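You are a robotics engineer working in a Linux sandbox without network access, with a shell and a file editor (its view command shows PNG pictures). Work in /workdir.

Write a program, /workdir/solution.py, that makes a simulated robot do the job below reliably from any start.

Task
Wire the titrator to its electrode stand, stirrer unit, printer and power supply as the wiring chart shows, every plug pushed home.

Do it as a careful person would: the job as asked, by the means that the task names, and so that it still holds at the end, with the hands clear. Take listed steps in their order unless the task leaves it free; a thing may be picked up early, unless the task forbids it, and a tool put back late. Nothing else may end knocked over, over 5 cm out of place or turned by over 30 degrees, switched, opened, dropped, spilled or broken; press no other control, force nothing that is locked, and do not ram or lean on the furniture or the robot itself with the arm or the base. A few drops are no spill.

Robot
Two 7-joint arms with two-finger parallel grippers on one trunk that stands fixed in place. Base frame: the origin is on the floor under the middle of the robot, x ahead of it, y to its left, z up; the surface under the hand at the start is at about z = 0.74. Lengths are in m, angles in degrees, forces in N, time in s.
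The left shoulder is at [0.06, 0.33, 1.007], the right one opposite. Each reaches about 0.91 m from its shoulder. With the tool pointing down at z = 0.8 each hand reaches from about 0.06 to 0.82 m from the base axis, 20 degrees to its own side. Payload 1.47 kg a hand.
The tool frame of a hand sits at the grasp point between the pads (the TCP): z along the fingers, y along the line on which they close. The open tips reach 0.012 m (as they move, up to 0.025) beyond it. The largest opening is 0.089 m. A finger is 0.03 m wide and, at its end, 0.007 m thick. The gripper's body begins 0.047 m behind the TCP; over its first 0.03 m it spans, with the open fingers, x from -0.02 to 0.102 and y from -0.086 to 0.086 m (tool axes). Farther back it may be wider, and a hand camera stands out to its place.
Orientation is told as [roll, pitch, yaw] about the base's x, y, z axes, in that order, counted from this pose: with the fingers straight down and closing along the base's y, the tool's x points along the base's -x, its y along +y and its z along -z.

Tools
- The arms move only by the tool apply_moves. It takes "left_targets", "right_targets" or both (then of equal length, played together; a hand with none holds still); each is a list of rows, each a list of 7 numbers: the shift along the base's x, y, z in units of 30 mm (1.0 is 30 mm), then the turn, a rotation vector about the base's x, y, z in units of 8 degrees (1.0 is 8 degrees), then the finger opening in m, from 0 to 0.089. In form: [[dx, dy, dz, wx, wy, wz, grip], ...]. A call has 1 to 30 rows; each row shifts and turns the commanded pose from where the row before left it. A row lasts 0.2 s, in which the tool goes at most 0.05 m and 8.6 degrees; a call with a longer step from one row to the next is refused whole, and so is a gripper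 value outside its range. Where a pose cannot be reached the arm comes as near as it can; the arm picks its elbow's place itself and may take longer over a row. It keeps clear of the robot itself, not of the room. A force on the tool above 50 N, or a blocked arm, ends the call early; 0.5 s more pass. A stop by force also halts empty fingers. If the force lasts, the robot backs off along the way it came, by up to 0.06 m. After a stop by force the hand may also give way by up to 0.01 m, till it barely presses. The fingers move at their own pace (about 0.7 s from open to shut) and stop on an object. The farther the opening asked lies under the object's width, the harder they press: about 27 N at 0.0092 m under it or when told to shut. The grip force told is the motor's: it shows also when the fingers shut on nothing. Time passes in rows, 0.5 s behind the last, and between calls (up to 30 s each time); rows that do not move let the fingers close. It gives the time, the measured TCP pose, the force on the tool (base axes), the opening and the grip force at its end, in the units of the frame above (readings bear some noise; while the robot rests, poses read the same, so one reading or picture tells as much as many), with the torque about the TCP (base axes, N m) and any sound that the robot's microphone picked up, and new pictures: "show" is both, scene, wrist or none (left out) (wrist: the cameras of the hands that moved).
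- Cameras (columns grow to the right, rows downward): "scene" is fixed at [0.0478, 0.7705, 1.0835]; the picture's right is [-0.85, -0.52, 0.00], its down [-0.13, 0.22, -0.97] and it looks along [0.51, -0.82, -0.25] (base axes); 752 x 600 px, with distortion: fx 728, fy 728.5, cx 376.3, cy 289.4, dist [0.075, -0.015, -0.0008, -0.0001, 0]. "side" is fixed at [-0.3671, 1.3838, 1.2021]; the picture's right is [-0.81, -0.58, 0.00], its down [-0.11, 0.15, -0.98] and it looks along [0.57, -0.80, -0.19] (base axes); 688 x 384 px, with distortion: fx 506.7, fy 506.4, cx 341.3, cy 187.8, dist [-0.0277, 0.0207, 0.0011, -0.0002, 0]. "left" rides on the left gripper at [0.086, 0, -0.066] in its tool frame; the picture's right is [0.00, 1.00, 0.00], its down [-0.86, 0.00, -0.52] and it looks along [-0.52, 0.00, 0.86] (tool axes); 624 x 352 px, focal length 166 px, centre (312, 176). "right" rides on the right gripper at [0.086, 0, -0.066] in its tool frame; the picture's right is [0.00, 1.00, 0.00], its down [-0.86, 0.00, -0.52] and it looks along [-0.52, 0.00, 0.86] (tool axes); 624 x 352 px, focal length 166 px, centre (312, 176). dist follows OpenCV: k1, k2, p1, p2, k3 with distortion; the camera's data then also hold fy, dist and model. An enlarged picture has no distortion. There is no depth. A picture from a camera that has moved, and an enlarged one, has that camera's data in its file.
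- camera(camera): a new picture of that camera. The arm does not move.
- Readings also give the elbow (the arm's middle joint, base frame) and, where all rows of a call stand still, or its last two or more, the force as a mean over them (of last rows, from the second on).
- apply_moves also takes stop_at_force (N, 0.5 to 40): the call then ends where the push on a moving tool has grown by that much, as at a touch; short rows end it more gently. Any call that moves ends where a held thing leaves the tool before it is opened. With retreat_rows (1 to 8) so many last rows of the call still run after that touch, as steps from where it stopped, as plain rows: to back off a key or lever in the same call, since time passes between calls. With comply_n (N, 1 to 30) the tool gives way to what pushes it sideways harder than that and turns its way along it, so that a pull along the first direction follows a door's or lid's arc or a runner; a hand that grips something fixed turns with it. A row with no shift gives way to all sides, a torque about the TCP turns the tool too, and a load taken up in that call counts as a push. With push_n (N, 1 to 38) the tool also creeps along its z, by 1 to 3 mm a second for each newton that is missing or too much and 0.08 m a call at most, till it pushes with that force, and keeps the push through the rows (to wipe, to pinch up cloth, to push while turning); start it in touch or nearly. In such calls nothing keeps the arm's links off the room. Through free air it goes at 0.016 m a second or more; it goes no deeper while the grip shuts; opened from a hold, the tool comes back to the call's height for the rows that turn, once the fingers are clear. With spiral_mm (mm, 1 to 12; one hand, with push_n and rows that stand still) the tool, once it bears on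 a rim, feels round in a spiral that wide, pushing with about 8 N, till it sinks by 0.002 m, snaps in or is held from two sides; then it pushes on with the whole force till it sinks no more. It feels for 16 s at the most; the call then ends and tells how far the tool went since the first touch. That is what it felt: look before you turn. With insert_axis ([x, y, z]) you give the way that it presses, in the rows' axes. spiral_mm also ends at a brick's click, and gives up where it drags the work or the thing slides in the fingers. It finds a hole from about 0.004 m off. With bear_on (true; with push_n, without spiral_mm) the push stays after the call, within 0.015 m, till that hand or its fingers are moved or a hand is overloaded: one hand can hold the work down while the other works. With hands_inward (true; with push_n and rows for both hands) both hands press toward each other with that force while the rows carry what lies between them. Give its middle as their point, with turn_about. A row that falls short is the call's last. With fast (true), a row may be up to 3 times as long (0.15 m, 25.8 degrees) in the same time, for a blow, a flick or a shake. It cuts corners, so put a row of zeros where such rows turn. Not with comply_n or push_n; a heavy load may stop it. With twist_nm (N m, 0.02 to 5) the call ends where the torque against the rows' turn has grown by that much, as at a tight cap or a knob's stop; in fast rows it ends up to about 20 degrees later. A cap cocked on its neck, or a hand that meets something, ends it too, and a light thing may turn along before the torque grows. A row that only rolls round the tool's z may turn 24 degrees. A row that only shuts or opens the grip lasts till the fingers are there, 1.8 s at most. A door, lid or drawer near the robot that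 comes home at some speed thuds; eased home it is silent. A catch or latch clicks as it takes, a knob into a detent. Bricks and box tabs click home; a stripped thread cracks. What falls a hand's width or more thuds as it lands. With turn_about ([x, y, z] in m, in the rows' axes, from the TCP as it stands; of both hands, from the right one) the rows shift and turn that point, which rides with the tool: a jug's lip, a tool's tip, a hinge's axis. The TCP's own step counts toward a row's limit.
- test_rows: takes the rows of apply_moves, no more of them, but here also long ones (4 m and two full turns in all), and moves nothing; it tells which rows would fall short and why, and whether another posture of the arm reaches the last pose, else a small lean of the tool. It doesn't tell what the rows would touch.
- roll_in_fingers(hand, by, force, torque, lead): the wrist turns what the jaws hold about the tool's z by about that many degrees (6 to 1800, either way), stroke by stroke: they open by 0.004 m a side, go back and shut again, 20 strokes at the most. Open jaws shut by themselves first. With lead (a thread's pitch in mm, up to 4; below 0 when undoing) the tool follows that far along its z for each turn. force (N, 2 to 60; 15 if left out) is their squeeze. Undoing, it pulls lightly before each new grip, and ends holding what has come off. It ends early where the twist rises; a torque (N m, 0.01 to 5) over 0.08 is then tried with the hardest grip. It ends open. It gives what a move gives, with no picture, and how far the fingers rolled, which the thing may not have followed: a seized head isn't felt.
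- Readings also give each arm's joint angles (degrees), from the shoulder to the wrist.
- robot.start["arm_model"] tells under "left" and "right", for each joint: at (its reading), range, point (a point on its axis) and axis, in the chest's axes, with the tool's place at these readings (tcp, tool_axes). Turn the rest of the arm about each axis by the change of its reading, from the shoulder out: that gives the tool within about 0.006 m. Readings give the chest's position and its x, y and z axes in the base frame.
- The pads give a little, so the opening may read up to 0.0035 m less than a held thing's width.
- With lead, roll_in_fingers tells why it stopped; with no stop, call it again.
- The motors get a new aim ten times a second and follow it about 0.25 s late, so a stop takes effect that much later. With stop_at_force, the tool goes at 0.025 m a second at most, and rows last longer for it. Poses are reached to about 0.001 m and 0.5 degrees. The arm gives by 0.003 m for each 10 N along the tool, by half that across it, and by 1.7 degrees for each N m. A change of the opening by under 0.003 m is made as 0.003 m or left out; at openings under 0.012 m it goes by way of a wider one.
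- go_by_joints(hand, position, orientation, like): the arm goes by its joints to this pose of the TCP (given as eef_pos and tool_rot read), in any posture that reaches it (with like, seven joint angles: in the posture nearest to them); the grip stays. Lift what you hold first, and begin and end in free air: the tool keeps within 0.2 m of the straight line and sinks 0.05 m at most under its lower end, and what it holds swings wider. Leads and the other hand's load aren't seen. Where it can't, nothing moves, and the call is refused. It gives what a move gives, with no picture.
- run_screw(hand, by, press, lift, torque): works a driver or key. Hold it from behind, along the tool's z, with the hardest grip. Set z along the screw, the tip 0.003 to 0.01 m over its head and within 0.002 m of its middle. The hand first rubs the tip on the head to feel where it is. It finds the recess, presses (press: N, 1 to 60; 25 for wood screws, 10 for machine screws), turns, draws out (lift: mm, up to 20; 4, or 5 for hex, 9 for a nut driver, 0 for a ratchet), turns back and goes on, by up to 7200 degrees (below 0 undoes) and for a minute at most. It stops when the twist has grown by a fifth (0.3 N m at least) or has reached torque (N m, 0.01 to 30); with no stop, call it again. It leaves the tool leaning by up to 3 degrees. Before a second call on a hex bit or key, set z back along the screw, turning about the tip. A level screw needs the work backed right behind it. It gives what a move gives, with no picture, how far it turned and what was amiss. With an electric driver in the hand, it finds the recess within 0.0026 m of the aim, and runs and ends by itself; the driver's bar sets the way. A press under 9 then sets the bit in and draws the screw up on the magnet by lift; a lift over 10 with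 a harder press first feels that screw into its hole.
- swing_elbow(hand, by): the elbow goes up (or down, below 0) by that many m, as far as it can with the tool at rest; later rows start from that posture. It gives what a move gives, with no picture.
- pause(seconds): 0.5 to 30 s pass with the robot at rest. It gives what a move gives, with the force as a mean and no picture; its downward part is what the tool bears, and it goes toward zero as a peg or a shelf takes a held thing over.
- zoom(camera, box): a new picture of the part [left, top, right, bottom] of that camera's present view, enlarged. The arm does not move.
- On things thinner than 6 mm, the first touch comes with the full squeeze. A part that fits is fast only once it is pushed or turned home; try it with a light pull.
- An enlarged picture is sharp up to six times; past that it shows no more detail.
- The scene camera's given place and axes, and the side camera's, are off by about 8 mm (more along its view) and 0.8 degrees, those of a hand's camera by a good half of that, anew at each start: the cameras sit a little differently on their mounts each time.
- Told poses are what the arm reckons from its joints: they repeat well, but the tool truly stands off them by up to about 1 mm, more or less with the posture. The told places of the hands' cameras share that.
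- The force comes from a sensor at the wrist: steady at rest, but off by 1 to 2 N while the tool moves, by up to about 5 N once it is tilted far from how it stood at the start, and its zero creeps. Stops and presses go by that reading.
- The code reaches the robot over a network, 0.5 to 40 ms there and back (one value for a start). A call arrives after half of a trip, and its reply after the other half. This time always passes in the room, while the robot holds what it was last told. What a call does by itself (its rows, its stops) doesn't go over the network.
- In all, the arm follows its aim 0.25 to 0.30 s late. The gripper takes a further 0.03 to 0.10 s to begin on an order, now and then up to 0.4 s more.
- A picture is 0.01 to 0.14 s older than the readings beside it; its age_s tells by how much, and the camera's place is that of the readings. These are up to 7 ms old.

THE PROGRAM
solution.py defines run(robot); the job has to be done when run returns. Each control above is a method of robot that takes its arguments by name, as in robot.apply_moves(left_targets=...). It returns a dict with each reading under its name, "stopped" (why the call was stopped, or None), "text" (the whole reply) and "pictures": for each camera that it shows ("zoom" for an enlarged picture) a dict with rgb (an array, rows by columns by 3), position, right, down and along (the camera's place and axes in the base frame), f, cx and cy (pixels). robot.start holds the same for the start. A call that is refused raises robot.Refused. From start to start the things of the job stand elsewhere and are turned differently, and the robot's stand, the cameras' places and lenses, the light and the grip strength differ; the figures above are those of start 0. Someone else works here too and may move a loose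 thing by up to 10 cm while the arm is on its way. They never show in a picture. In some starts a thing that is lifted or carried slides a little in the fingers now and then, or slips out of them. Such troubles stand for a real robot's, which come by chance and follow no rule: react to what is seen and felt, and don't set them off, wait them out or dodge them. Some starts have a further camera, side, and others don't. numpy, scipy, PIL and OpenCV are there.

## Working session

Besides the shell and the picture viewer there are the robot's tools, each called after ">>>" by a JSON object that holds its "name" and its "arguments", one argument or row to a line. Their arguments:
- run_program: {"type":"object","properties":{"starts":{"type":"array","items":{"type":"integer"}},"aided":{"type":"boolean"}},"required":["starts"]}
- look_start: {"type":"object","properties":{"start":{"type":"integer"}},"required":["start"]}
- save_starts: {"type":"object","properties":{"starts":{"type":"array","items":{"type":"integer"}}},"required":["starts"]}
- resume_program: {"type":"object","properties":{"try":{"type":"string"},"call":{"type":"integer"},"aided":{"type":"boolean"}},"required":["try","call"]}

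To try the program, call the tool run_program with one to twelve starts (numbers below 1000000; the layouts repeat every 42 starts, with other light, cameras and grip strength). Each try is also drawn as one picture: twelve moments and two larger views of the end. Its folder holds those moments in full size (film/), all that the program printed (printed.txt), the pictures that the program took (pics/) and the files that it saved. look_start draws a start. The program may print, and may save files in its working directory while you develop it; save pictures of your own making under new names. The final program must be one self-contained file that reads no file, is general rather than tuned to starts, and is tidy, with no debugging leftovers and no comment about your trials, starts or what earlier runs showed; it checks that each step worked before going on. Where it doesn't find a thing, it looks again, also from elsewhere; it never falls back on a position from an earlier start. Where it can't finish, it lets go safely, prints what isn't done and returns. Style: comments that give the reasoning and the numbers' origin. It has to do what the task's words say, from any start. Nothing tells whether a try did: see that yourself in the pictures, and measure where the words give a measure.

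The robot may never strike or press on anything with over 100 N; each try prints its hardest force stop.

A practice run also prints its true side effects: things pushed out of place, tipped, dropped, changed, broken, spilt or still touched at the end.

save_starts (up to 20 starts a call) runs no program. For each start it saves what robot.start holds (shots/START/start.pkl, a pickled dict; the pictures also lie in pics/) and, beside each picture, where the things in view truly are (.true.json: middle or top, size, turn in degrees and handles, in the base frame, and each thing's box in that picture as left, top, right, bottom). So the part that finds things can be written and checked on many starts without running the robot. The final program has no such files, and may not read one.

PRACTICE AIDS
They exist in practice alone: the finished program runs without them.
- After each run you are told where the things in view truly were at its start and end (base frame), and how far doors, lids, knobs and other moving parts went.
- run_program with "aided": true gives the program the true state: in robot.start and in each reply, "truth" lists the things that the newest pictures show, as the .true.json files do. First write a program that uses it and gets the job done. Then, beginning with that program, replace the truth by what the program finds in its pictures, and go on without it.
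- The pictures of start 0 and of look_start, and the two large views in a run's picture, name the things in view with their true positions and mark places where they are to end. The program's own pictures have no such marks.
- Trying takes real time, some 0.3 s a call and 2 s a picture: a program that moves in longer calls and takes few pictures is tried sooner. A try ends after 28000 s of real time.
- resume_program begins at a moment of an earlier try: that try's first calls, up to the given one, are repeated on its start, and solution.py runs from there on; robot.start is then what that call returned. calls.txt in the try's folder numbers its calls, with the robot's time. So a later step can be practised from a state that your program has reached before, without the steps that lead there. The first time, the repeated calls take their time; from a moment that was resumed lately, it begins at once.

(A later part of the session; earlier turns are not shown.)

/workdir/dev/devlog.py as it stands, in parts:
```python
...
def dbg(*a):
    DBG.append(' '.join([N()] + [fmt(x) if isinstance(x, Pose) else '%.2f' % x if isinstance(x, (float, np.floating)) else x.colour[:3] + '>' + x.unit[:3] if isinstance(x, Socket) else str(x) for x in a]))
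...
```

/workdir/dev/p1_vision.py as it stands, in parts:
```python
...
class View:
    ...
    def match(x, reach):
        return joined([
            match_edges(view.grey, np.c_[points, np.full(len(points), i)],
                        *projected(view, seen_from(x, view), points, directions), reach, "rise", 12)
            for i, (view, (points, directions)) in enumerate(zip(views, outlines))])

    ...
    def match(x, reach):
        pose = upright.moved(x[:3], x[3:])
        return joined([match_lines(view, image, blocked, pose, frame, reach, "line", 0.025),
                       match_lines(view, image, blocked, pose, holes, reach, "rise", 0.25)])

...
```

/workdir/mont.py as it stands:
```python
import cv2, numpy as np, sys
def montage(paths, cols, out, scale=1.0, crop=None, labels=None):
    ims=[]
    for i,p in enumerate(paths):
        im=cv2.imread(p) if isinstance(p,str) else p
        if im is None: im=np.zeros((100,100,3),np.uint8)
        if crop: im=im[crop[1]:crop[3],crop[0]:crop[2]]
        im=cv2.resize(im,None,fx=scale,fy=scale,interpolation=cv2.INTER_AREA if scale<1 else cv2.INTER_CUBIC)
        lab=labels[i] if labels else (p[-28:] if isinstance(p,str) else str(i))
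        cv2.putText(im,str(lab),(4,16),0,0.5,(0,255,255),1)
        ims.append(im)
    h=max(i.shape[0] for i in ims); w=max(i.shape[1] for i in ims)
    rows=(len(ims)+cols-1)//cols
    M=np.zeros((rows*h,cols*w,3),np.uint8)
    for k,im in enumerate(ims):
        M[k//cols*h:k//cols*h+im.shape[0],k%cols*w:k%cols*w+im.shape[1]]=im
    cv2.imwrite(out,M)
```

```bash
cd /workdir && awk -F'[][]' '$2>=405 && $2<=670' runs/038_start272/dbg.txt | grep -v "wound True\|wound False\|push \|plugs red\|plugs yel\|plugs blue\|plan" | cut -c1-200 | head -110
```

```text
[408] eased [8.44 0.06 -0.6] [-0.14 -0.49 -2.7]
[408] pushed True 8.23 slid -1.06
[415] plugs black 0.56 [534.1 13.6 746.5|0.0 0.0 100.0] 13 0.51 [535.3 14.0 746.5|0.0 0.0 100.0] 46 0.48 [653.9 267.2 746.5|0.0 0.0 110.0] 38
[415] CONNECT bla>tit [534.1 13.6 746.5|0.0 0.0 100.0] failures 0 wound 1 goal None
[420] DRAW right bla>tit [534.1 13.6 746.5|0.0 0.0 100.0] wound 1 at 3 cost 12 [532.6 -40.4 765.0|-0.0 -0.0 -110.0] to [495.76 -110.37 746.5]
[424] down [0.1 0.4 0.7|-0.2 -0.0 0.1] True
[425] pinched 2.90
[426] drawn [518.1 -68.8 777.3|-0.2 0.1 -109.9] 2.90 stopped in row 6 (right hand): the force on the tool changed
[430] TROUBLE the black plug lies badly
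[434] plugs black 0.70 [536.5 -21.6 746.5|0.0 0.0 90.0] 46 0.64 [539.1 -21.4 746.5|0.0 0.0 80.0] 16
[434] CONNECT bla>tit [536.5 -21.6 746.5|0.0 0.0 90.0] failures 1 wound 0 goal None
[442] TROUBLE the black plug is not where it was seen
[446] plugs black 0.53 [536.5 -22.2 746.5|0.0 0.0 90.0] 46 0.49 [539.7 -25.3 746.5|0.0 0.0 80.0] 15
[446] CONNECT bla>tit [536.5 -22.2 746.5|0.0 0.0 90.0] failures 2 wound 0 goal None
[454] TROUBLE the black plug is not where it was seen
[458] plugs black
[461] face titrator 0.69 fit [-0.9 -2.7 3.4|0.0 -0.1 0.1] 1.00
[461] inspect bla>tit 4.66 0.00
[463] face titrator 0.70 fit [0.1 -2.6 -0.3|-0.0 0.1 -0.0] 0.98
[463] inspect bla>tit -0.00 0.00
[465] face titrator 0.75 fit [-0.8 3.7 0.2|0.0 0.0 0.1] 0.99
[465] inspect bla>tit 4.37 0.00
[465] TROUBLE the black plug is not home
[469] plugs black 0.43 [485.5 591.5 746.5|0.0 0.0 10.0] 3 0.42 [483.7 -690.6 746.5|0.0 0.0 -10.0] 2
[472] face titrator 0.73 fit [0.7 -1.4 -0.5|-0.0 -0.0 0.0] 1.00
[472] inspect bla>tit 4.39 0.00
[474] face titrator 0.70 fit [0.1 -2.0 0.2|-0.1 0.0 -0.1] 0.99
[474] inspect bla>tit 4.91 0.00
[476] face titrator 0.75 fit [-0.5 3.3 0.3|-0.0 0.1 -0.0] 0.99
[476] inspect bla>tit 4.69 0.00
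[476] TROUBLE the black plug is not home
[480] plugs black
[483] face titrator 0.73 fit [-0.4 -0.4 -0.1|0.0 -0.1 0.1] 1.00
[483] inspect bla>tit 4.49 0.00
[485] face titrator 0.70 fit [-0.1 -1.9 0.1|-0.1 0.1 -0.0] 1.00
[485] inspect bla>tit -0.00 0.00
[487] face titrator 0.74 fit [-0.3 3.1 -0.3|0.0 -0.0 0.0] 1.00
[487] inspect bla>tit 4.88 0.00
[489] RETRIEVE bla>tit 43 [0.54 -0.02 0.75]
[493] DRAW right bla>tit [545.8 -0.2 746.5|0.0 0.0 78.4] wound 0 at 2 cost 46 [541.0 -43.5 765.0|-0.0 -0.0 -113.6] to [483.69 -93.46 746.5]
[496] down [-0.1 -0.4 17.0|0.2 -0.2 0.2] True
[498] TROUBLE the black plug is not home
[502] plugs black 0.44 [621.7 -357.3 746.5|-0.0 -0.0 -100.0] 42
[505] face titrator 0.71 fit [-0.1 0.2 0.7|0.1 -0.0 0.1] 1.00
[505] inspect bla>tit 4.57 0.00
[507] face titrator 0.70 fit [0.9 -3.5 -0.6|-0.1 0.1 -0.1] 0.99
[507] inspect bla>tit -0.00 0.00
[509] face titrator 0.72 fit [0.1 2.2 0.6|-0.0 0.0 -0.0] 1.00
[509] inspect bla>tit 4.82 0.00
[511] RETRIEVE bla>tit 43 [0.54 -0.03 0.75]
[515] DRAW right bla>tit [544.5 -1.6 746.5|0.0 0.0 80.4] wound 0 at 3 cost 86 [532.8 -54.6 765.0|-0.0 -0.0 -101.6] to [494.59 -114.56 746.5]
[519] down [0.0 -0.8 0.6|-0.2 0.1 0.1] True
[520] pinched 7.70
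[521] drawn [494.8 -114.6 768.9|-0.1 0.2 -101.6] 7.70 
[525] TROUBLE the black plug is not home
[529] plugs black 0.44 [491.1 590.3 746.5|0.0 0.0 10.0] 3 0.43 [483.9 -693.3 746.5|0.0 0.0 -10.0] 3
[532] face titrator 0.71 fit [-0.3 -0.2 -0.5|-0.0 -0.1 -0.1] 1.00
[532] inspect bla>tit 4.47 0.00
[534] face titrator 0.70 fit [-0.2 -0.9 -0.5|0.1 -0.0 0.1] 0.98
[534] inspect bla>tit 4.72 0.00
[536] face titrator 0.73 fit [-0.0 2.3 0.3|-0.0 0.1 0.0] 1.00
[536] inspect bla>tit 4.72 0.00
[538] RETRIEVE bla>tit 44 [0.52 -0.08 0.75]
[542] DRAW right bla>tit [527.5 -52.8 746.5|0.0 0.0 62.4] wound 0 at 11 cost 44 [453.5 -154.2 765.0|0.0 0.0 20.4] to [454.04 -244.24 746.5]
[546] down [0.1 -0.2 0.4|0.0 -0.1 0.2] True
[547] pinched 3.20
[548] drawn [453.2 -243.8 769.7|-0.3 0.3 20.1] 3.20 
[552] TROUBLE the black plug is not home
[556] plugs black
[559] face titrator 0.74 fit [-0.2 -0.9 0.1|0.1 -0.2 0.1] 0.99
[559] inspect bla>tit 4.47 0.00
[561] face titrator 0.70 fit [0.7 -2.7 -0.9|-0.1 0.1 -0.0] 0.97
[561] inspect bla>tit -0.00 0.00
[563] face titrator 0.71 fit [-0.5 3.8 1.0|-0.0 0.1 -0.1] 1.00
[563] inspect bla>tit 4.25 0.00
[565] RETRIEVE bla>tit 44 [0.48 -0.15 0.75]
[569] DRAW right bla>tit [479.9 -129.9 746.5|0.0 0.0 88.4] wound 0 at 8 cost 33 [458.1 -227.7 765.0|-0.0 -0.0 -149.6] to [454.08 -297.72 746.5]
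[573] down [0.1 -0.2 0.8|-0.0 0.3 0.1] True
[574] pinched 3.20
[575] drawn [453.7 -298.4 769.4|-0.4 0.3 -149.7] 3.20 
[579] TROUBLE the black plug is not home
[583] plugs black 0.65 [501.0 -260.4 746.5|0.0 0.0 50.0] 46
[583] CONNECT bla>tit [501.0 -260.4 746.5|0.0 0.0 50.0] failures 9 wound 0 goal None
[589] above 0.54 [6.6 -4.4 0.0|0.0 0.0 -2.0] 0.48
[589] entry [24. 0. 30.] 1 direct 235 solid 0
[592] hover [-1.6 6.4 0.0|0.0 0.0 -2.7] 0.37
[594] down [0.4 1.9 0.6|-0.3 -0.1 0.2] False
[595] light 17.30 17.30
[598] TROUBLE the black plug is not squarely in the fingers
[602] plugs black 0.65 [506.0 -258.4 746.5|0.0 0.0 60.0] 46
[602] CONNECT bla>tit [506.0 -258.4 746.5|0.0 0.0 60.0] failures 10 wound 0 goal None
[610] above 0.55 [-1.5 2.3 0.0|0.0 0.0 -12.1] 0.79
[610] entry [-36. 0. 30.] 0 direct 273 solid 0
[613] hover [0.4 3.1 0.0|0.0 0.0 0.2] 0.72
[615] down [0.9 0.3 -0.4|0.3 0.1 -0.0] False
[616] light 15.20 0.10
[617] light 12.00 0.40
[620] TROUBLE the black plug is not squarely in the fingers
[626] plugs black 0.80 [532.9 -203.9 746.5|0.0 0.0 40.0] 46
[626] CONNECT bla>tit [532.9 -203.9 746.5|0.0 0.0 40.0] failures 11 wound 0 goal None
[631] DRAW right bla>tit [532.9 -203.9 746.5|0.0 0.0 40.0] wound 0 at 12 cost 48 [410.9 -254.9 765.0|-0.0 -0.0 -118.0] to [454.08 -394.93 746.5]
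[635] down [-0.5 -0.4 0.8|-0.2 -0.1 0.2] True
[636] pinched 3.50
[637] drawn [453.7 -395.0 768.1|0.2 0.3 -117.8] 3.50 
[641] TROUBLE the black plug lies badly
[645] plugs black 0.83 [534.4 -245.7 746.5|0.0 0.0 60.0] 46
[645] CONNECT bla>tit [534.4 -245.7 746.5|0.0 0.0 60.0] failures 12 wound 0 goal None
[653] above 0.71 [0.4 -0.3 0.0|0.0 0.0 2.5] 0.50
[653] entry [0. 0. 30.] 0 direct 0 solid 0
[656] hover [2.2 4.8 0.0|0.0 0.0 -5.9] 0.64
```

```bash
cd /workdir && awk -F'[][]' '$2>=840 && $2<=920' runs/038_start277/dbg.txt | grep -v "wound True\|wound False\|push \|plugs red\|plugs yel\|plugs blue\|plan" | cut -c1-200 | head -40; echo; awk -F'[][]' '$2>=370 && $2<=512' runs/038_start277/dbg.txt | grep -v "wound True\|wound False\|push \|plugs red\|plugs yel\|plugs blue\|plan\|face\|inspect" | cut -c1-200 | head -60; sed -n 40,66p dev/p1_vision.py
```

```text
[843] above 0.79 [-0.2 0.3 0.0|0.0 0.0 4.1] 0.52
[843] entry [0. 0. 30.] 0 direct 0 solid 0
[846] hover [9.7 2.3 0.0|0.0 0.0 0.2] 0.49
[848] down [-0.1 -0.5 -0.4|0.0 0.0 0.1] False
[849] light 15.20 0.10
[850] light 13.10 2.30
[851] width 13.10 [11.1 0.0 -20.0|0.0 0.0 0.0]
[854] hold 12.70 [9.5 -0.0 -17.4|0.0 -8.5 -0.1] 0.93
[854] lay down [436.6 -235.8 746.5|0.0 0.0 0.0]
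[860] TROUBLE the black plug has slid in the fingers
[864] plugs black 0.79 [427.7 -220.2 746.5|0.0 0.0 50.0] 46
[864] CONNECT bla>pow [427.7 -220.2 746.5|0.0 0.0 50.0] failures 13 wound 0 goal None
[870] above 0.81 [1.9 1.1 0.0|0.0 0.0 -2.0] 0.60
[870] entry [0. 0. 30.] 0 direct 0 solid 0
[873] hover [6.9 2.0 0.0|0.0 0.0 3.2] 0.47
[875] down [0.1 0.1 0.2|0.1 -0.3 -0.0] False
[876] light 15.20 0.00
[877] light 13.10 17.20
[878] width 12.70 [10.8 -0.0 -20.7|0.0 0.0 0.0]
[881] hold 12.70 [9.5 0.0 -17.9|-0.0 -9.6 0.0] 0.90
[881] lay down [446.6 -231.7 746.5|0.0 0.0 0.0]
[887] TROUBLE the black plug has slid in the fingers
[891] plugs black 0.81 [434.4 -207.9 746.5|0.0 0.0 60.0] 46
[891] CONNECT bla>pow [434.4 -207.9 746.5|0.0 0.0 60.0] failures 14 wound 0 goal None
[897] above 0.81 [1.7 1.7 0.0|0.0 0.0 3.6] 0.55
[897] entry [0. 0. 30.] 0 direct 0 solid 0
[900] hover [7.1 2.1 0.0|0.0 0.0 0.5] 0.47
[902] down [-1.0 0.4 -0.5|-0.1 -0.1 -0.0] False
[903] light 15.20 0.10
[904] light 13.10 1.90
[905] width 12.70 [12.0 -0.0 -20.0|0.0 0.0 0.0]
[908] hold 12.70 [11.1 0.1 -17.1|0.0 -10.1 -0.0] 0.97
[908] lay down [446.6 -229.8 746.5|0.0 0.0 0.0]
[914] TROUBLE the black plug has slid in the fingers
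[918] plugs black 0.80 [435.2 -211.1 746.5|0.0 0.0 60.0] 46
[918] CONNECT bla>pow [435.2 -211.1 746.5|0.0 0.0 60.0] failures 15 wound 0 goal None

[375] plugs black 0.59 [558.0 -322.4 746.5|0.0 0.0 100.0] 7 0.56 [528.0 -272.4 746.5|0.0 0.0 110.0] 14 0.48 [560.0 -323.6 746.5|0.0 0.0 100.0] 7 0.48 [482.9 -325.5 746.5|0.0 0.0 -40.0] 41
[375] CONNECT bla>pow [558.0 -322.4 746.5|0.0 0.0 100.0] failures 1 wound 0 goal None
[383] TROUBLE the black plug is not where it was seen
[389] plugs black 0.48 [528.0 -272.4 746.5|0.0 0.0 110.0] 14 0.41 [464.6 -93.4 746.5|0.0 0.0 60.0] 46 0.40 [559.6 -324.4 746.5|0.0 0.0 100.0] 7
[389] CONNECT bla>tit [528.0 -272.4 746.5|0.0 0.0 110.0] failures 1 wound 0 goal None
[397] TROUBLE the black plug is not where it was seen
[403] plugs black 0.44 [464.4 -93.6 746.5|0.0 0.0 60.0] 46 0.40 [558.4 -322.6 746.5|0.0 0.0 100.0] 7
[410] TROUBLE the black plug is not home
[414] plugs black 0.46 [559.6 -696.0 746.5|0.0 0.0 0.0] 23 0.45 [359.6 588.2 746.5|0.0 0.0 10.0] 2
[414] CONNECT bla>tit [359.6 588.2 746.5|0.0 0.0 10.0] failures 2 wound 0 goal None
[420] above 0.65 [18.9 5.3 0.0|0.0 0.0 -9.1] 0.52
[420] entry [0. 0. 30.] 0 direct 0 solid 0
[423] hover [-2.5 1.2 0.0|0.0 0.0 1.7] 0.37
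[425] TROUBLE the black plug has moved
[429] plugs black 0.42 [464.5 -94.3 746.5|0.0 0.0 60.0] 46 0.41 [533.8 -243.2 746.5|-0.0 -0.0 -110.0] 15
[436] TROUBLE the black plug is not home
[440] plugs black 0.44 [465.2 -92.5 746.5|0.0 0.0 60.0] 46
[449] RETRIEVE bla>pow 46 [0.5 -0.29 0.75]
[453] DRAW right bla>pow [525.9 -275.2 746.5|0.0 0.0 24.8] wound 0 at 2 cost 8 [485.0 -293.3 765.0|0.0 0.0 12.8] to [414.74 -303.29 746.5]
[457] down [0.9 -0.2 1.5|0.2 0.1 0.3] True
[458] pinched 3.20
[459] drawn [415.1 -303.7 769.3|0.2 0.1 12.6] 3.20 
[463] TROUBLE the black plug is not home
[467] plugs black 0.57 [449.3 -264.6 746.5|0.0 0.0 90.0] 46 0.47 [464.3 -94.6 746.5|0.0 0.0 60.0] 44
[467] CONNECT bla>pow [449.3 -264.6 746.5|0.0 0.0 90.0] failures 5 wound 0 goal None
[473] above 0.61 [1.3 -0.8 0.0|0.0 0.0 11.2] 0.51
[473] entry [-24. 0. 30.] 0 direct 297 solid 0
[476] hover [0.6 5.9 0.0|0.0 0.0 -0.3] 0.42
[478] TROUBLE the black plug has moved
[484] plugs black 0.55 [448.5 -262.9 746.5|0.0 0.0 100.0] 46 0.40 [466.5 -96.9 746.5|0.0 0.0 50.0] 45
[484] CONNECT bla>tit [448.5 -262.9 746.5|0.0 0.0 100.0] failures 3 wound 0 goal None
[490] above 0.62 [-0.8 -1.9 0.0|0.0 0.0 2.0] 0.49
[490] entry [-24. 0. 30.] 0 direct 289 solid 0
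[493] hover [-1.3 6.3 0.0|0.0 0.0 -0.9] 0.37
[495] down [-0.1 -0.4 -0.2|0.2 0.1 -0.0] False
[496] light 15.20 0.00
[497] light 13.10 2.10
[498] width 12.70 [11.1 0.0 -22.7|0.0 0.0 0.0]
[502] hold 12.70 [23.2 -0.1 -20.7|-0.0 -10.9 -0.1] 0.97
[502] lay down [434.7 -233.9 746.5|0.0 0.0 0.0]
[508] TROUBLE the black plug has slid in the fingers
    "titrator": Unit(240, 100, (82, 10.5), [
        Port("PH", "red", (13.5, 6.7)), Port("TEMP", "red", (28.5, 6.7)),
        Port("STIRRER", "yellow", (31, 4.4)), Port("PC", "blue", (14, 6.7)),
        Port("PRINTER", "blue", (31.5, 4.6)), Port("POWER", "black", (31, 5.5))]),
    "printer": Unit(110, 95, (71, 11), [Port("DATA", "blue", (26, 6.9))]),
    "power supply": Unit(90, 78, (68, 6.1), [Port("OUTPUT", "black", (29, 4.8))]),
}
PORT_HEIGHT = 46
PORT_PITCH = 36.7

# A plug's metal tip: its length, then its half width and half height or its
# radius; the same for its hole, which is some 0.3 mm wider all round.
Tip = namedtuple("Tip", "length section hole")
TIPS = {
    "red": Tip(12, (1.75,), (2.05,)),
    "yellow": Tip(11, (5.85, 4.0), (6.23, 4.3)),
    "blue": Tip(7, (6.0, 2.25), (6.31, 2.62)),
    "black": Tip(8, (2.75,), (3.05,)),
}
BODY = np.array([15.0, 8.0, 6.5])  # half length, width and height of any plug's body
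BODY_ROUNDING = 2.6
SLEEVE = (10.0, 4.3, 2.9)  # behind the body: length, radius at the body and at the cord
CORD_STEP = 0.01  # m between the points by which a cord is followed


# ---------------------------------------------------------------- geometry
```

```bash
cd /workdir && awk -F'[][]' '$2>=385 && $2<=590' runs/038_start279/dbg.txt | grep -v "wound True\|wound False\|push \|plugs red\|plugs yel\|plugs blue\|plan\|face\|inspect" | cut -c1-200 | head -70; grep -h "slid in the fingers" -B3 runs/03[678]_start*/dbg.txt | grep "hold" | grep -v "^\[1[0-9][0-9][0-9]\]" | cut -c1-120 | head -50
```

```text
[387] eased [10.66 0.88 -0.8] [-0.23 0.28 -3.3]
[387] pushed True 9.47 slid 1.16
[394] plugs black 0.82 [606.2 23.4 746.5|0.0 0.0 60.0] 18 0.53 [601.9 5.2 746.5|-0.0 -0.0 -130.0] 2 0.48 [606.6 22.6 746.5|0.0 0.0 60.0] 18 0.46 [606.6 22.6 746.5|0.0 0.0 60.0] 46
[394] CONNECT bla>tit [606.2 23.4 746.5|0.0 0.0 60.0] failures 0 wound 3 goal None
[399] DRAW right bla>tit [606.2 23.4 746.5|0.0 0.0 60.0] wound 0 at 6 cost 27 [559.4 -46.7 765.0|-0.0 -0.0 -142.0] to [507.93 -96.71 746.5]
[403] down [-0.2 0.1 0.4|0.0 -0.1 0.4] True
[404] pinched 3.20
[405] drawn [507.9 -96.9 769.1|-0.1 -0.0 -142.1] 3.20 
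[409] TROUBLE the black plug lies badly
[413] plugs black 0.70 [580.1 -46.1 746.5|0.0 0.0 50.0] 46
[413] CONNECT bla>tit [580.1 -46.1 746.5|0.0 0.0 50.0] failures 1 wound 0 goal None
[419] above 0.57 [8.1 -1.3 0.0|0.0 0.0 -4.4] 0.86
[419] entry [-12. 0. 30.] 0 direct 280 solid 0
[422] hover [-0.5 5.6 0.0|0.0 0.0 -0.3] 0.81
[424] down [-0.3 1.2 0.9|0.1 -0.2 0.2] False
[425] light 16.00 2.00
[426] width 16.00 [11.3 -0.0 -23.9|0.0 0.0 0.0]
[430] hold 16.00 [12.3 -0.1 -24.5|0.0 5.6 -0.0] 0.90
[430] lay down [557.9 -144.5 746.5|0.0 0.0 0.0]
[436] TROUBLE the black plug is tilted in the fingers
[440] plugs black 0.61 [648.8 -132.9 746.5|0.0 0.0 -10.0] 46
[440] CONNECT bla>tit [648.8 -132.9 746.5|0.0 0.0 -10.0] failures 2 wound 0 goal None
[449] DRAW right bla>tit [648.8 -132.9 746.5|0.0 0.0 -10.0] wound 0 at 2 cost 8 [604.5 -127.2 765.0|0.0 0.0 4.0] to [537.93 -107.18 746.5]
[453] down [0.2 -0.3 0.3|-0.0 0.3 0.3] True
[454] pinched 2.80
[455] drawn [538.5 -106.8 769.5|0.1 -0.2 3.8] 2.80 
[459] TROUBLE the black plug is out of reach
[463] plugs black 0.84 [624.0 -95.3 746.5|0.0 0.0 20.0] 46 0.45 [623.1 -92.1 746.5|0.0 0.0 30.0] 12
[463] CONNECT bla>tit [624.0 -95.3 746.5|0.0 0.0 20.0] failures 3 wound 0 goal None
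[469] above 0.70 [3.5 0.9 0.0|0.0 0.0 -3.3] 0.62
[469] entry [0. 0. 30.] 0 direct 0 solid 0
[472] hover [-4.2 2.8 0.0|0.0 0.0 1.0] 0.91
[474] down [-0.2 -0.0 0.0|0.0 0.1 -0.1] False
[475] light 16.00 2.60
[476] width 16.00 [11.2 0.0 -20.6|0.0 0.0 0.0]
[479] hold 16.00 [12.5 -0.1 -21.1|-0.1 5.0 -0.1] 0.98
[479] lay down [557.9 -172.1 746.5|0.0 0.0 0.0]
[485] TROUBLE the black plug is tilted in the fingers
[489] plugs black 0.45 [648.4 -215.9 746.5|0.0 0.0 100.0] 10
[496] TROUBLE the black plug is not home
[500] plugs black 0.52 [641.1 -196.9 746.5|0.0 0.0 130.0] 46 0.46 [489.1 -641.9 746.5|0.0 0.0 -10.0] 3 0.44 [483.9 639.9 746.5|0.0 0.0 10.0] 3
[500] CONNECT bla>tit [641.1 -196.9 746.5|0.0 0.0 130.0] failures 5 wound 0 goal None
[509] TROUBLE the black cord is not to be got at
[513] plugs black
[520] TROUBLE the black plug is not home
[524] plugs black 0.46 [648.7 -184.5 746.5|0.0 0.0 -10.0] 46
[524] CONNECT bla>tit [648.7 -184.5 746.5|0.0 0.0 -10.0] failures 7 wound 0 goal None
[532] TROUBLE the black plug is not where it was seen
[536] plugs black
[545] RETRIEVE bla>tit 43 [0.64 -0.2 0.75]
[549] DRAW right bla>tit [658.2 -222.4 746.5|0.0 0.0 -54.3] wound 0 at 9 cost 36 [579.7 -139.2 765.0|0.0 0.0 -46.3] to [528.53 -89.23 746.5]
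[553] down [-0.2 0.0 0.0|0.0 0.0 -0.0] True
[554] pinched 2.80
[555] drawn [528.9 -89.5 769.3|0.1 -0.0 -46.3] 2.80 
[559] TROUBLE the black plug is not home
[563] plugs black 0.80 [615.0 -148.3 746.5|0.0 0.0 -40.0] 46 0.40 [609.7 -139.9 746.5|0.0 0.0 150.0] 1
[563] CONNECT bla>tit [615.0 -148.3 746.5|0.0 0.0 -40.0] failures 9 wound 0 goal None
[569] above 0.80 [2.4 3.9 0.0|0.0 0.0 6.2] 0.83
[569] entry [0. 0. 30.] 0 direct 0 solid 0
[572] hover [-1.7 -5.2 0.0|0.0 0.0 0.3] 0.88
[574] down [0.2 -0.1 -1.1|0.1 0.2 -0.0] False
[575] light 16.00 1.90
[576] width 16.00 [10.9 0.0 -19.4|0.0 0.0 0.0]
[579] hold 16.00 [11.9 -0.1 -19.9|-0.1 5.5 0.1] 0.94
[584] hold 16.00 [12.0 -0.1 -19.9|-0.2 5.9 0.1] 1.00
[586] touch [5.94 0.13 -1.64] [-0.3 -0.1 2.3]
[158] hold 16.00 [3.3 0.0 -23.1|-0.0 -0.8 0.0] 1.00
[374] hold 16.10 [7.5 0.0 -19.8|-0.1 -3.7 0.2] 1.00
[271] hold 15.90 [9.0 -0.1 -22.5|-0.1 -6.2 -0.2] 0.98
[333] hold 16.00 [20.5 0.0 -22.6|-0.2 -2.1 0.4] 0.92
[329] hold 16.00 [7.2 0.2 -19.3|0.1 -3.5 -0.2] 0.86
[41] hold 15.80 [7.8 0.2 -20.9|-0.2 -4.3 0.1] 0.85
[259] hold 15.80 [7.8 -0.1 -23.5|-0.1 -3.9 0.5] 1.00
[295] hold 16.00 [9.9 0.0 -23.3|-0.0 -6.1 0.4] 0.97
[190] hold 16.00 [9.1 0.1 -21.2|0.0 -4.9 0.1] 1.00
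[502] hold 12.70 [23.2 -0.1 -20.7|-0.0 -10.9 -0.1] 0.97
[531] hold 12.70 [8.2 0.1 -17.2|-0.0 -8.5 -0.0] 0.90
[558] hold 12.70 [9.3 0.1 -18.6|-0.0 -8.2 -0.0] 0.90
[585] hold 12.70 [10.8 0.0 -17.2|0.0 -9.7 -0.0] 0.80
[612] hold 12.70 [8.9 0.1 -17.5|-0.0 -9.4 0.0] 0.93
[639] hold 12.70 [8.9 0.0 -18.8|-0.0 -9.3 -0.0] 0.90
[709] hold 12.70 [8.3 0.0 -17.8|0.0 -9.3 -0.0] 0.86
[736] hold 12.70 [9.4 0.1 -18.3|-0.0 -9.7 0.0] 0.90
[763] hold 12.70 [9.5 0.1 -17.8|-0.0 -9.0 0.0] 0.95
[790] hold 12.70 [8.5 0.1 -17.3|-0.0 -9.3 0.0] 0.90
[854] hold 12.70 [9.5 -0.0 -17.4|0.0 -8.5 -0.1] 0.93
[881] hold 12.70 [9.5 0.0 -17.9|-0.0 -9.6 0.0] 0.90
[908] hold 12.70 [11.1 0.1 -17.1|0.0 -10.1 -0.0] 0.97
[935] hold 12.70 [10.6 0.0 -17.3|-0.0 -9.6 -0.0] 0.88
[962] hold 13.10 [9.9 -0.0 -18.3|0.0 -9.7 -0.0] 0.95
[989] hold 12.70 [11.3 0.0 -17.9|-0.0 -10.0 -0.0] 0.83
[160] hold 16.50 [7.6 -0.0 -21.2|0.2 -7.2 -1.0] 0.70
```

```bash
cd /workdir && python3 dev/t74.py 036 037 038 2>&1 | grep -v "True" | cut -c1-200 | head -20; cat dev/t75.py | head -40; sed -n 1,60p dev/rp.py
```

```text
{'name': 'red plug', 'centre': [0.507, 0.275, 0.784], 'size': [0.016, 0.013, 0.054], 'yaw': -76.0, 'tilt': 92, 'foot_top_z': [0.776, 0.791]}
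036_start250 208 red>tit w 16.1 hold [10.4, 0.1, -20.3, -0.1, -3.4, 0.1] q 0.98 1.00 err [ 0.5 -0.3 -0. ] F 44 pushed False 44.44 slid 27.46
036_start253 123 yel>tit w 16.3 hold [5.5, 0.2, -20.9, 0.2, -0.3, -0.3] q 0.98 0.60 err [ 5.8  0.5 -7.5] F 45 pushed False 45.04 slid 59.37
038_start277 84 bla>pow w 16.3 hold [7.3, 0.1, -20.3, 0.2, -2.0, -0.4] q 0.93 1.00 err [ 3.6 -0.5 -7.5] F 38 pushed False 38.29 slid 35.34
038_start278 266 yel>sti w 15.9 hold [9.2, 0.0, -20.2, 0.0, -1.0, 0.2] q 1.0 0.71 err [ 0.5  0.3 -0.3] F 40 pushed False 39.86 slid 62.01
red 73 [-0.37 -0.    0.03] [0.77 0.55 0.52]
yel 74 [-0.68 -0.02  0.02] [0.97 0.54 0.94]
blu 73 [-2.83 -0.02  0.17] [0.73 0.61 0.44]
bla 72 [-2.19 -0.11 -0.22] [1.1  0.56 1.06]
import sys; sys.path.insert(0,'dev')
from rp import *
run,h,c,a,b=sys.argv[1:6]
log=pickle.load(open('runs/'+run+'/calls.pkl','rb')); R=Rec.__new__(Rec); R.log=log
for i in range(int(a),int(b)):
    r=log[i][2]; P=[t for t in r.get('truth') or [] if t['name']==c+' plug']; s=R.st(i); H=hp(s,h)
    if P:
        t=min(P,key=lambda t:length(np.array(t['centre'])-H.p))
        print(i,log[i][0][:5],(H.inverse()(t['centre'])*1e3).round(1),'tilt',t['tilt'],'yaw',t['yaw'],t['foot_top_z'],'w',s[h+'_grip_width'],s[h+'_gripper_force'],s[h+'_force'],(H.p*1e3).round(), [ (u['name'][:3],u['centre'][:2],u['yaw']) for u in r['truth'] if u['name'] in sys.argv[6:]])
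"""offline access to a recorded run"""
import sys,glob,pickle,time; sys.path.insert(0,'dev'); sys.path.insert(0,'.')
import p1_vision as V; V.dbg=lambda *a:None
from p1_vision import *
from mont import montage
np.set_printoptions(precision=2,suppress=True,linewidth=220)
CAMERA=Pose(R=np.diag([-1.,1,-1]))@Pose([0.0864,0,-0.066],[[0,-0.856,-0.517],[1,0,0],[0,-0.517,0.856]])
def hp(s,h): return Pose(s[h+'_eef_pos'],Rotation.from_euler('xyz',s[h+'_tool_rot'],degrees=True).as_matrix())
def fmt(p): return '%s %s' % (p.p * 1e3, Rotation.from_matrix(p.R).as_rotvec(degrees=True))
def tface(t): return level([*t['centre'][:2],BENCH+.046],t['yaw']+90).moved([-.07,0,0])
class Rec:
    def __init__(s,run):
        if not run.startswith('runs/'): run='runs/'+run
        s.run=run; s.log=pickle.load(open(run+'/calls.pkl','rb')); s.mount={}
        for h in('left','right'):
            s.mount[h]=CAMERA
            idx=[i for i,(n,kw,r) in enumerate(s.log) if n=='zoom' and kw['camera']==h][:2]
            if idx: s.mount[h]=calibrate([s.view(i) for i in idx])[0]
    def st(s,i):
        while not(isinstance(s.log[i][2],dict) and 'left_grip_width' in s.log[i][2]): i-=1
        return s.log[i][2]
    def pics(s): return [i for i,(n,kw,r) in enumerate(s.log) if n in('zoom','camera')]
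    def view(s,i):
        n,kw,r=s.log[i]; h=kw['camera']
        return View(r['pictures']['zoom' if n=='zoom' else h],hp(s.st(i),h),s.mount[h],s.st(i)[h+'_grip_width'])
    def truth(s,i,name): return [t for t in s.log[i][2].get('truth') or [] if t['name']==name]
def img(v,s=1): return cv2.resize(v.rgb[...,::-1].astype(np.uint8),None,fx=s,fy=s,interpolation=cv2.INTER_CUBIC)
def draw(v,c,pose,im,col=(0,255,0),s=1):
    for cloud in PARTS[c]:
        h=cv2.convexHull((v.project(pose(cloud))*s+(s-1)/2).astype(np.float32))
        cv2.polylines(im,[(h*16).round().astype(np.int32)],True,col,1,cv2.LINE_AA,4)
def drawface(v,n,pose,im,col=(255,0,255),s=1):
    for pts in (along_lines(rectangle(0,*label_frame(n),2.5))[0],along_lines([l for p,y in zip(UNITS[n].ports,port_offsets(n)) for l in hole_rim(p.fits,y,3)])[0]):
        for u in v.project(pose(pts))*s+(s-1)/2: cv2.circle(im,tuple((u*16).round().astype(int)),12,col,-1,cv2.LINE_AA,4)
if __name__=='__main__':
    R=Rec(sys.argv[1]); idx=eval(sys.argv[2]) if len(sys.argv)>2 else R.pics(); sc=float(sys.argv[3]) if len(sys.argv)>3 else 1
    idx=[i for i in idx if i in R.pics()]
    montage([img(R.view(i)) for i in idx],int(3/sc),'v/m1.png',sc,labels=idx)
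```

```bash
cd /workdir && cat > dev/t76.py <<'EOF'
# shift of the hold between grasp and first check; pitch hypotheses
import sys,re; sys.path.insert(0,'dev')
from rp import *
rows=[]
for run in sorted(sum((glob.glob('runs/%s_start*'%r) for r in sys.argv[1:]),[])):
    T=open(run+'/dbg.txt').read().split('\n')
    for k,l in enumerate(T):
        if 'CONNECT' in l: sock=l.split()[2]
        m=re.match(r'\[(\d+)\] width (\S+) \[(\S+) (\S+) (\S+)\|',l)
        if m:
            n=re.match(r'\[(\d+)\] hold (\S+) \[(\S+) (\S+) (\S+)\|(\S+) (\S+) (\S+)\] (\S+)',T[k+1])
            if n and int(m[1])<700:
                res=next((x for x in T[k:k+80] if 'pushed' in x or 'TROUBLE' in x),'')
                rows.append((run[5:],int(n[1]),sock,float(m[2]),float(n[2]),float(n[3])-float(m[3]),float(n[5])-float(m[5]),float(n[7]),float(n[9]),res.split(' ',1)[1][:34],[float(m[i]) for i in (3,4,5)]))
print(len(rows))
for r in rows:
    if r[5]<-2.2 or r[4]-r[3]>0.15: print(*[round(x,2) if isinstance(x,float) else x for x in r])
pickle.dump(rows,open('v/holds.pkl','wb'))
EOF
python3 dev/t76.py 036 037 038
```

```text
309
036_start244 303 blu>pri 16.0 16.0 -2.2 0.0 -1.0 1.0 pushed True 8.51 slid -1.04 [11.4, 0.0, -19.5]
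036_start247 158 yel>tit 16.0 16.0 -7.2 0.1 -0.8 1.0 TROUBLE the yellow plug has slid i [10.5, 0.0, -23.2]
036_start250 369 blu>tit 16.1 16.1 -2.5 0.4 -3.1 1.0 TROUBLE the blue plug has slid in  [10.0, 0.0, -20.2]
036_start252 154 yel>sti 15.9 15.9 -2.9 -0.2 0.0 1.0 pushed True 7.70 slid -0.05 [10.8, 0.0, -22.9]
036_start252 266 bla>pow 15.9 15.9 -2.2 0.5 -2.9 0.91 TROUBLE the black plug has slid in [11.4, -0.0, -22.9]
036_start253 118 yel>tit 16.0 16.3 -5.9 -0.6 -0.5 0.92 pushed False 45.04 slid 59.37 [11.3, 0.0, -20.3]
036_start254 329 bla>pow 16.0 16.0 -4.7 0.3 -3.5 0.86 TROUBLE the black plug has slid in [11.9, 0.0, -19.6]
038_start269 41 blu>tit 15.8 15.8 -4.2 0.3 -4.3 0.85 TROUBLE the blue plug has slid in  [12.0, -0.0, -21.2]
038_start269 254 yel>sti 15.8 15.8 -2.9 0.1 -1.6 0.98 TROUBLE the yellow plug has slid i [11.4, 0.0, -23.0]
038_start276 41 red>ele 16.1 16.1 -2.5 -0.1 -0.5 0.96 pushed True 10.31 slid -1.76 [11.7, 0.0, -20.4]
038_start277 79 bla>pow 16.0 16.3 -3.1 0.1 -2.3 0.84 pushed False 38.29 slid 35.34 [10.3, 0.0, -20.4]
038_start277 531 bla>tit 12.7 12.7 -2.7 2.7 -8.5 0.9 TROUBLE the black plug has slid in [10.9, 0.0, -19.9]
038_start278 160 red>tit 15.9 16.5 -3.0 1.3 -7.2 0.7 TROUBLE the red plug has slid in t [10.6, 0.0, -22.5]
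038_start278 404 bla>tit 15.9 15.9 -2.9 0.5 -3.4 0.95 pushed True 13.06 slid -0.70 [12.0, -0.0, -21.4]
```

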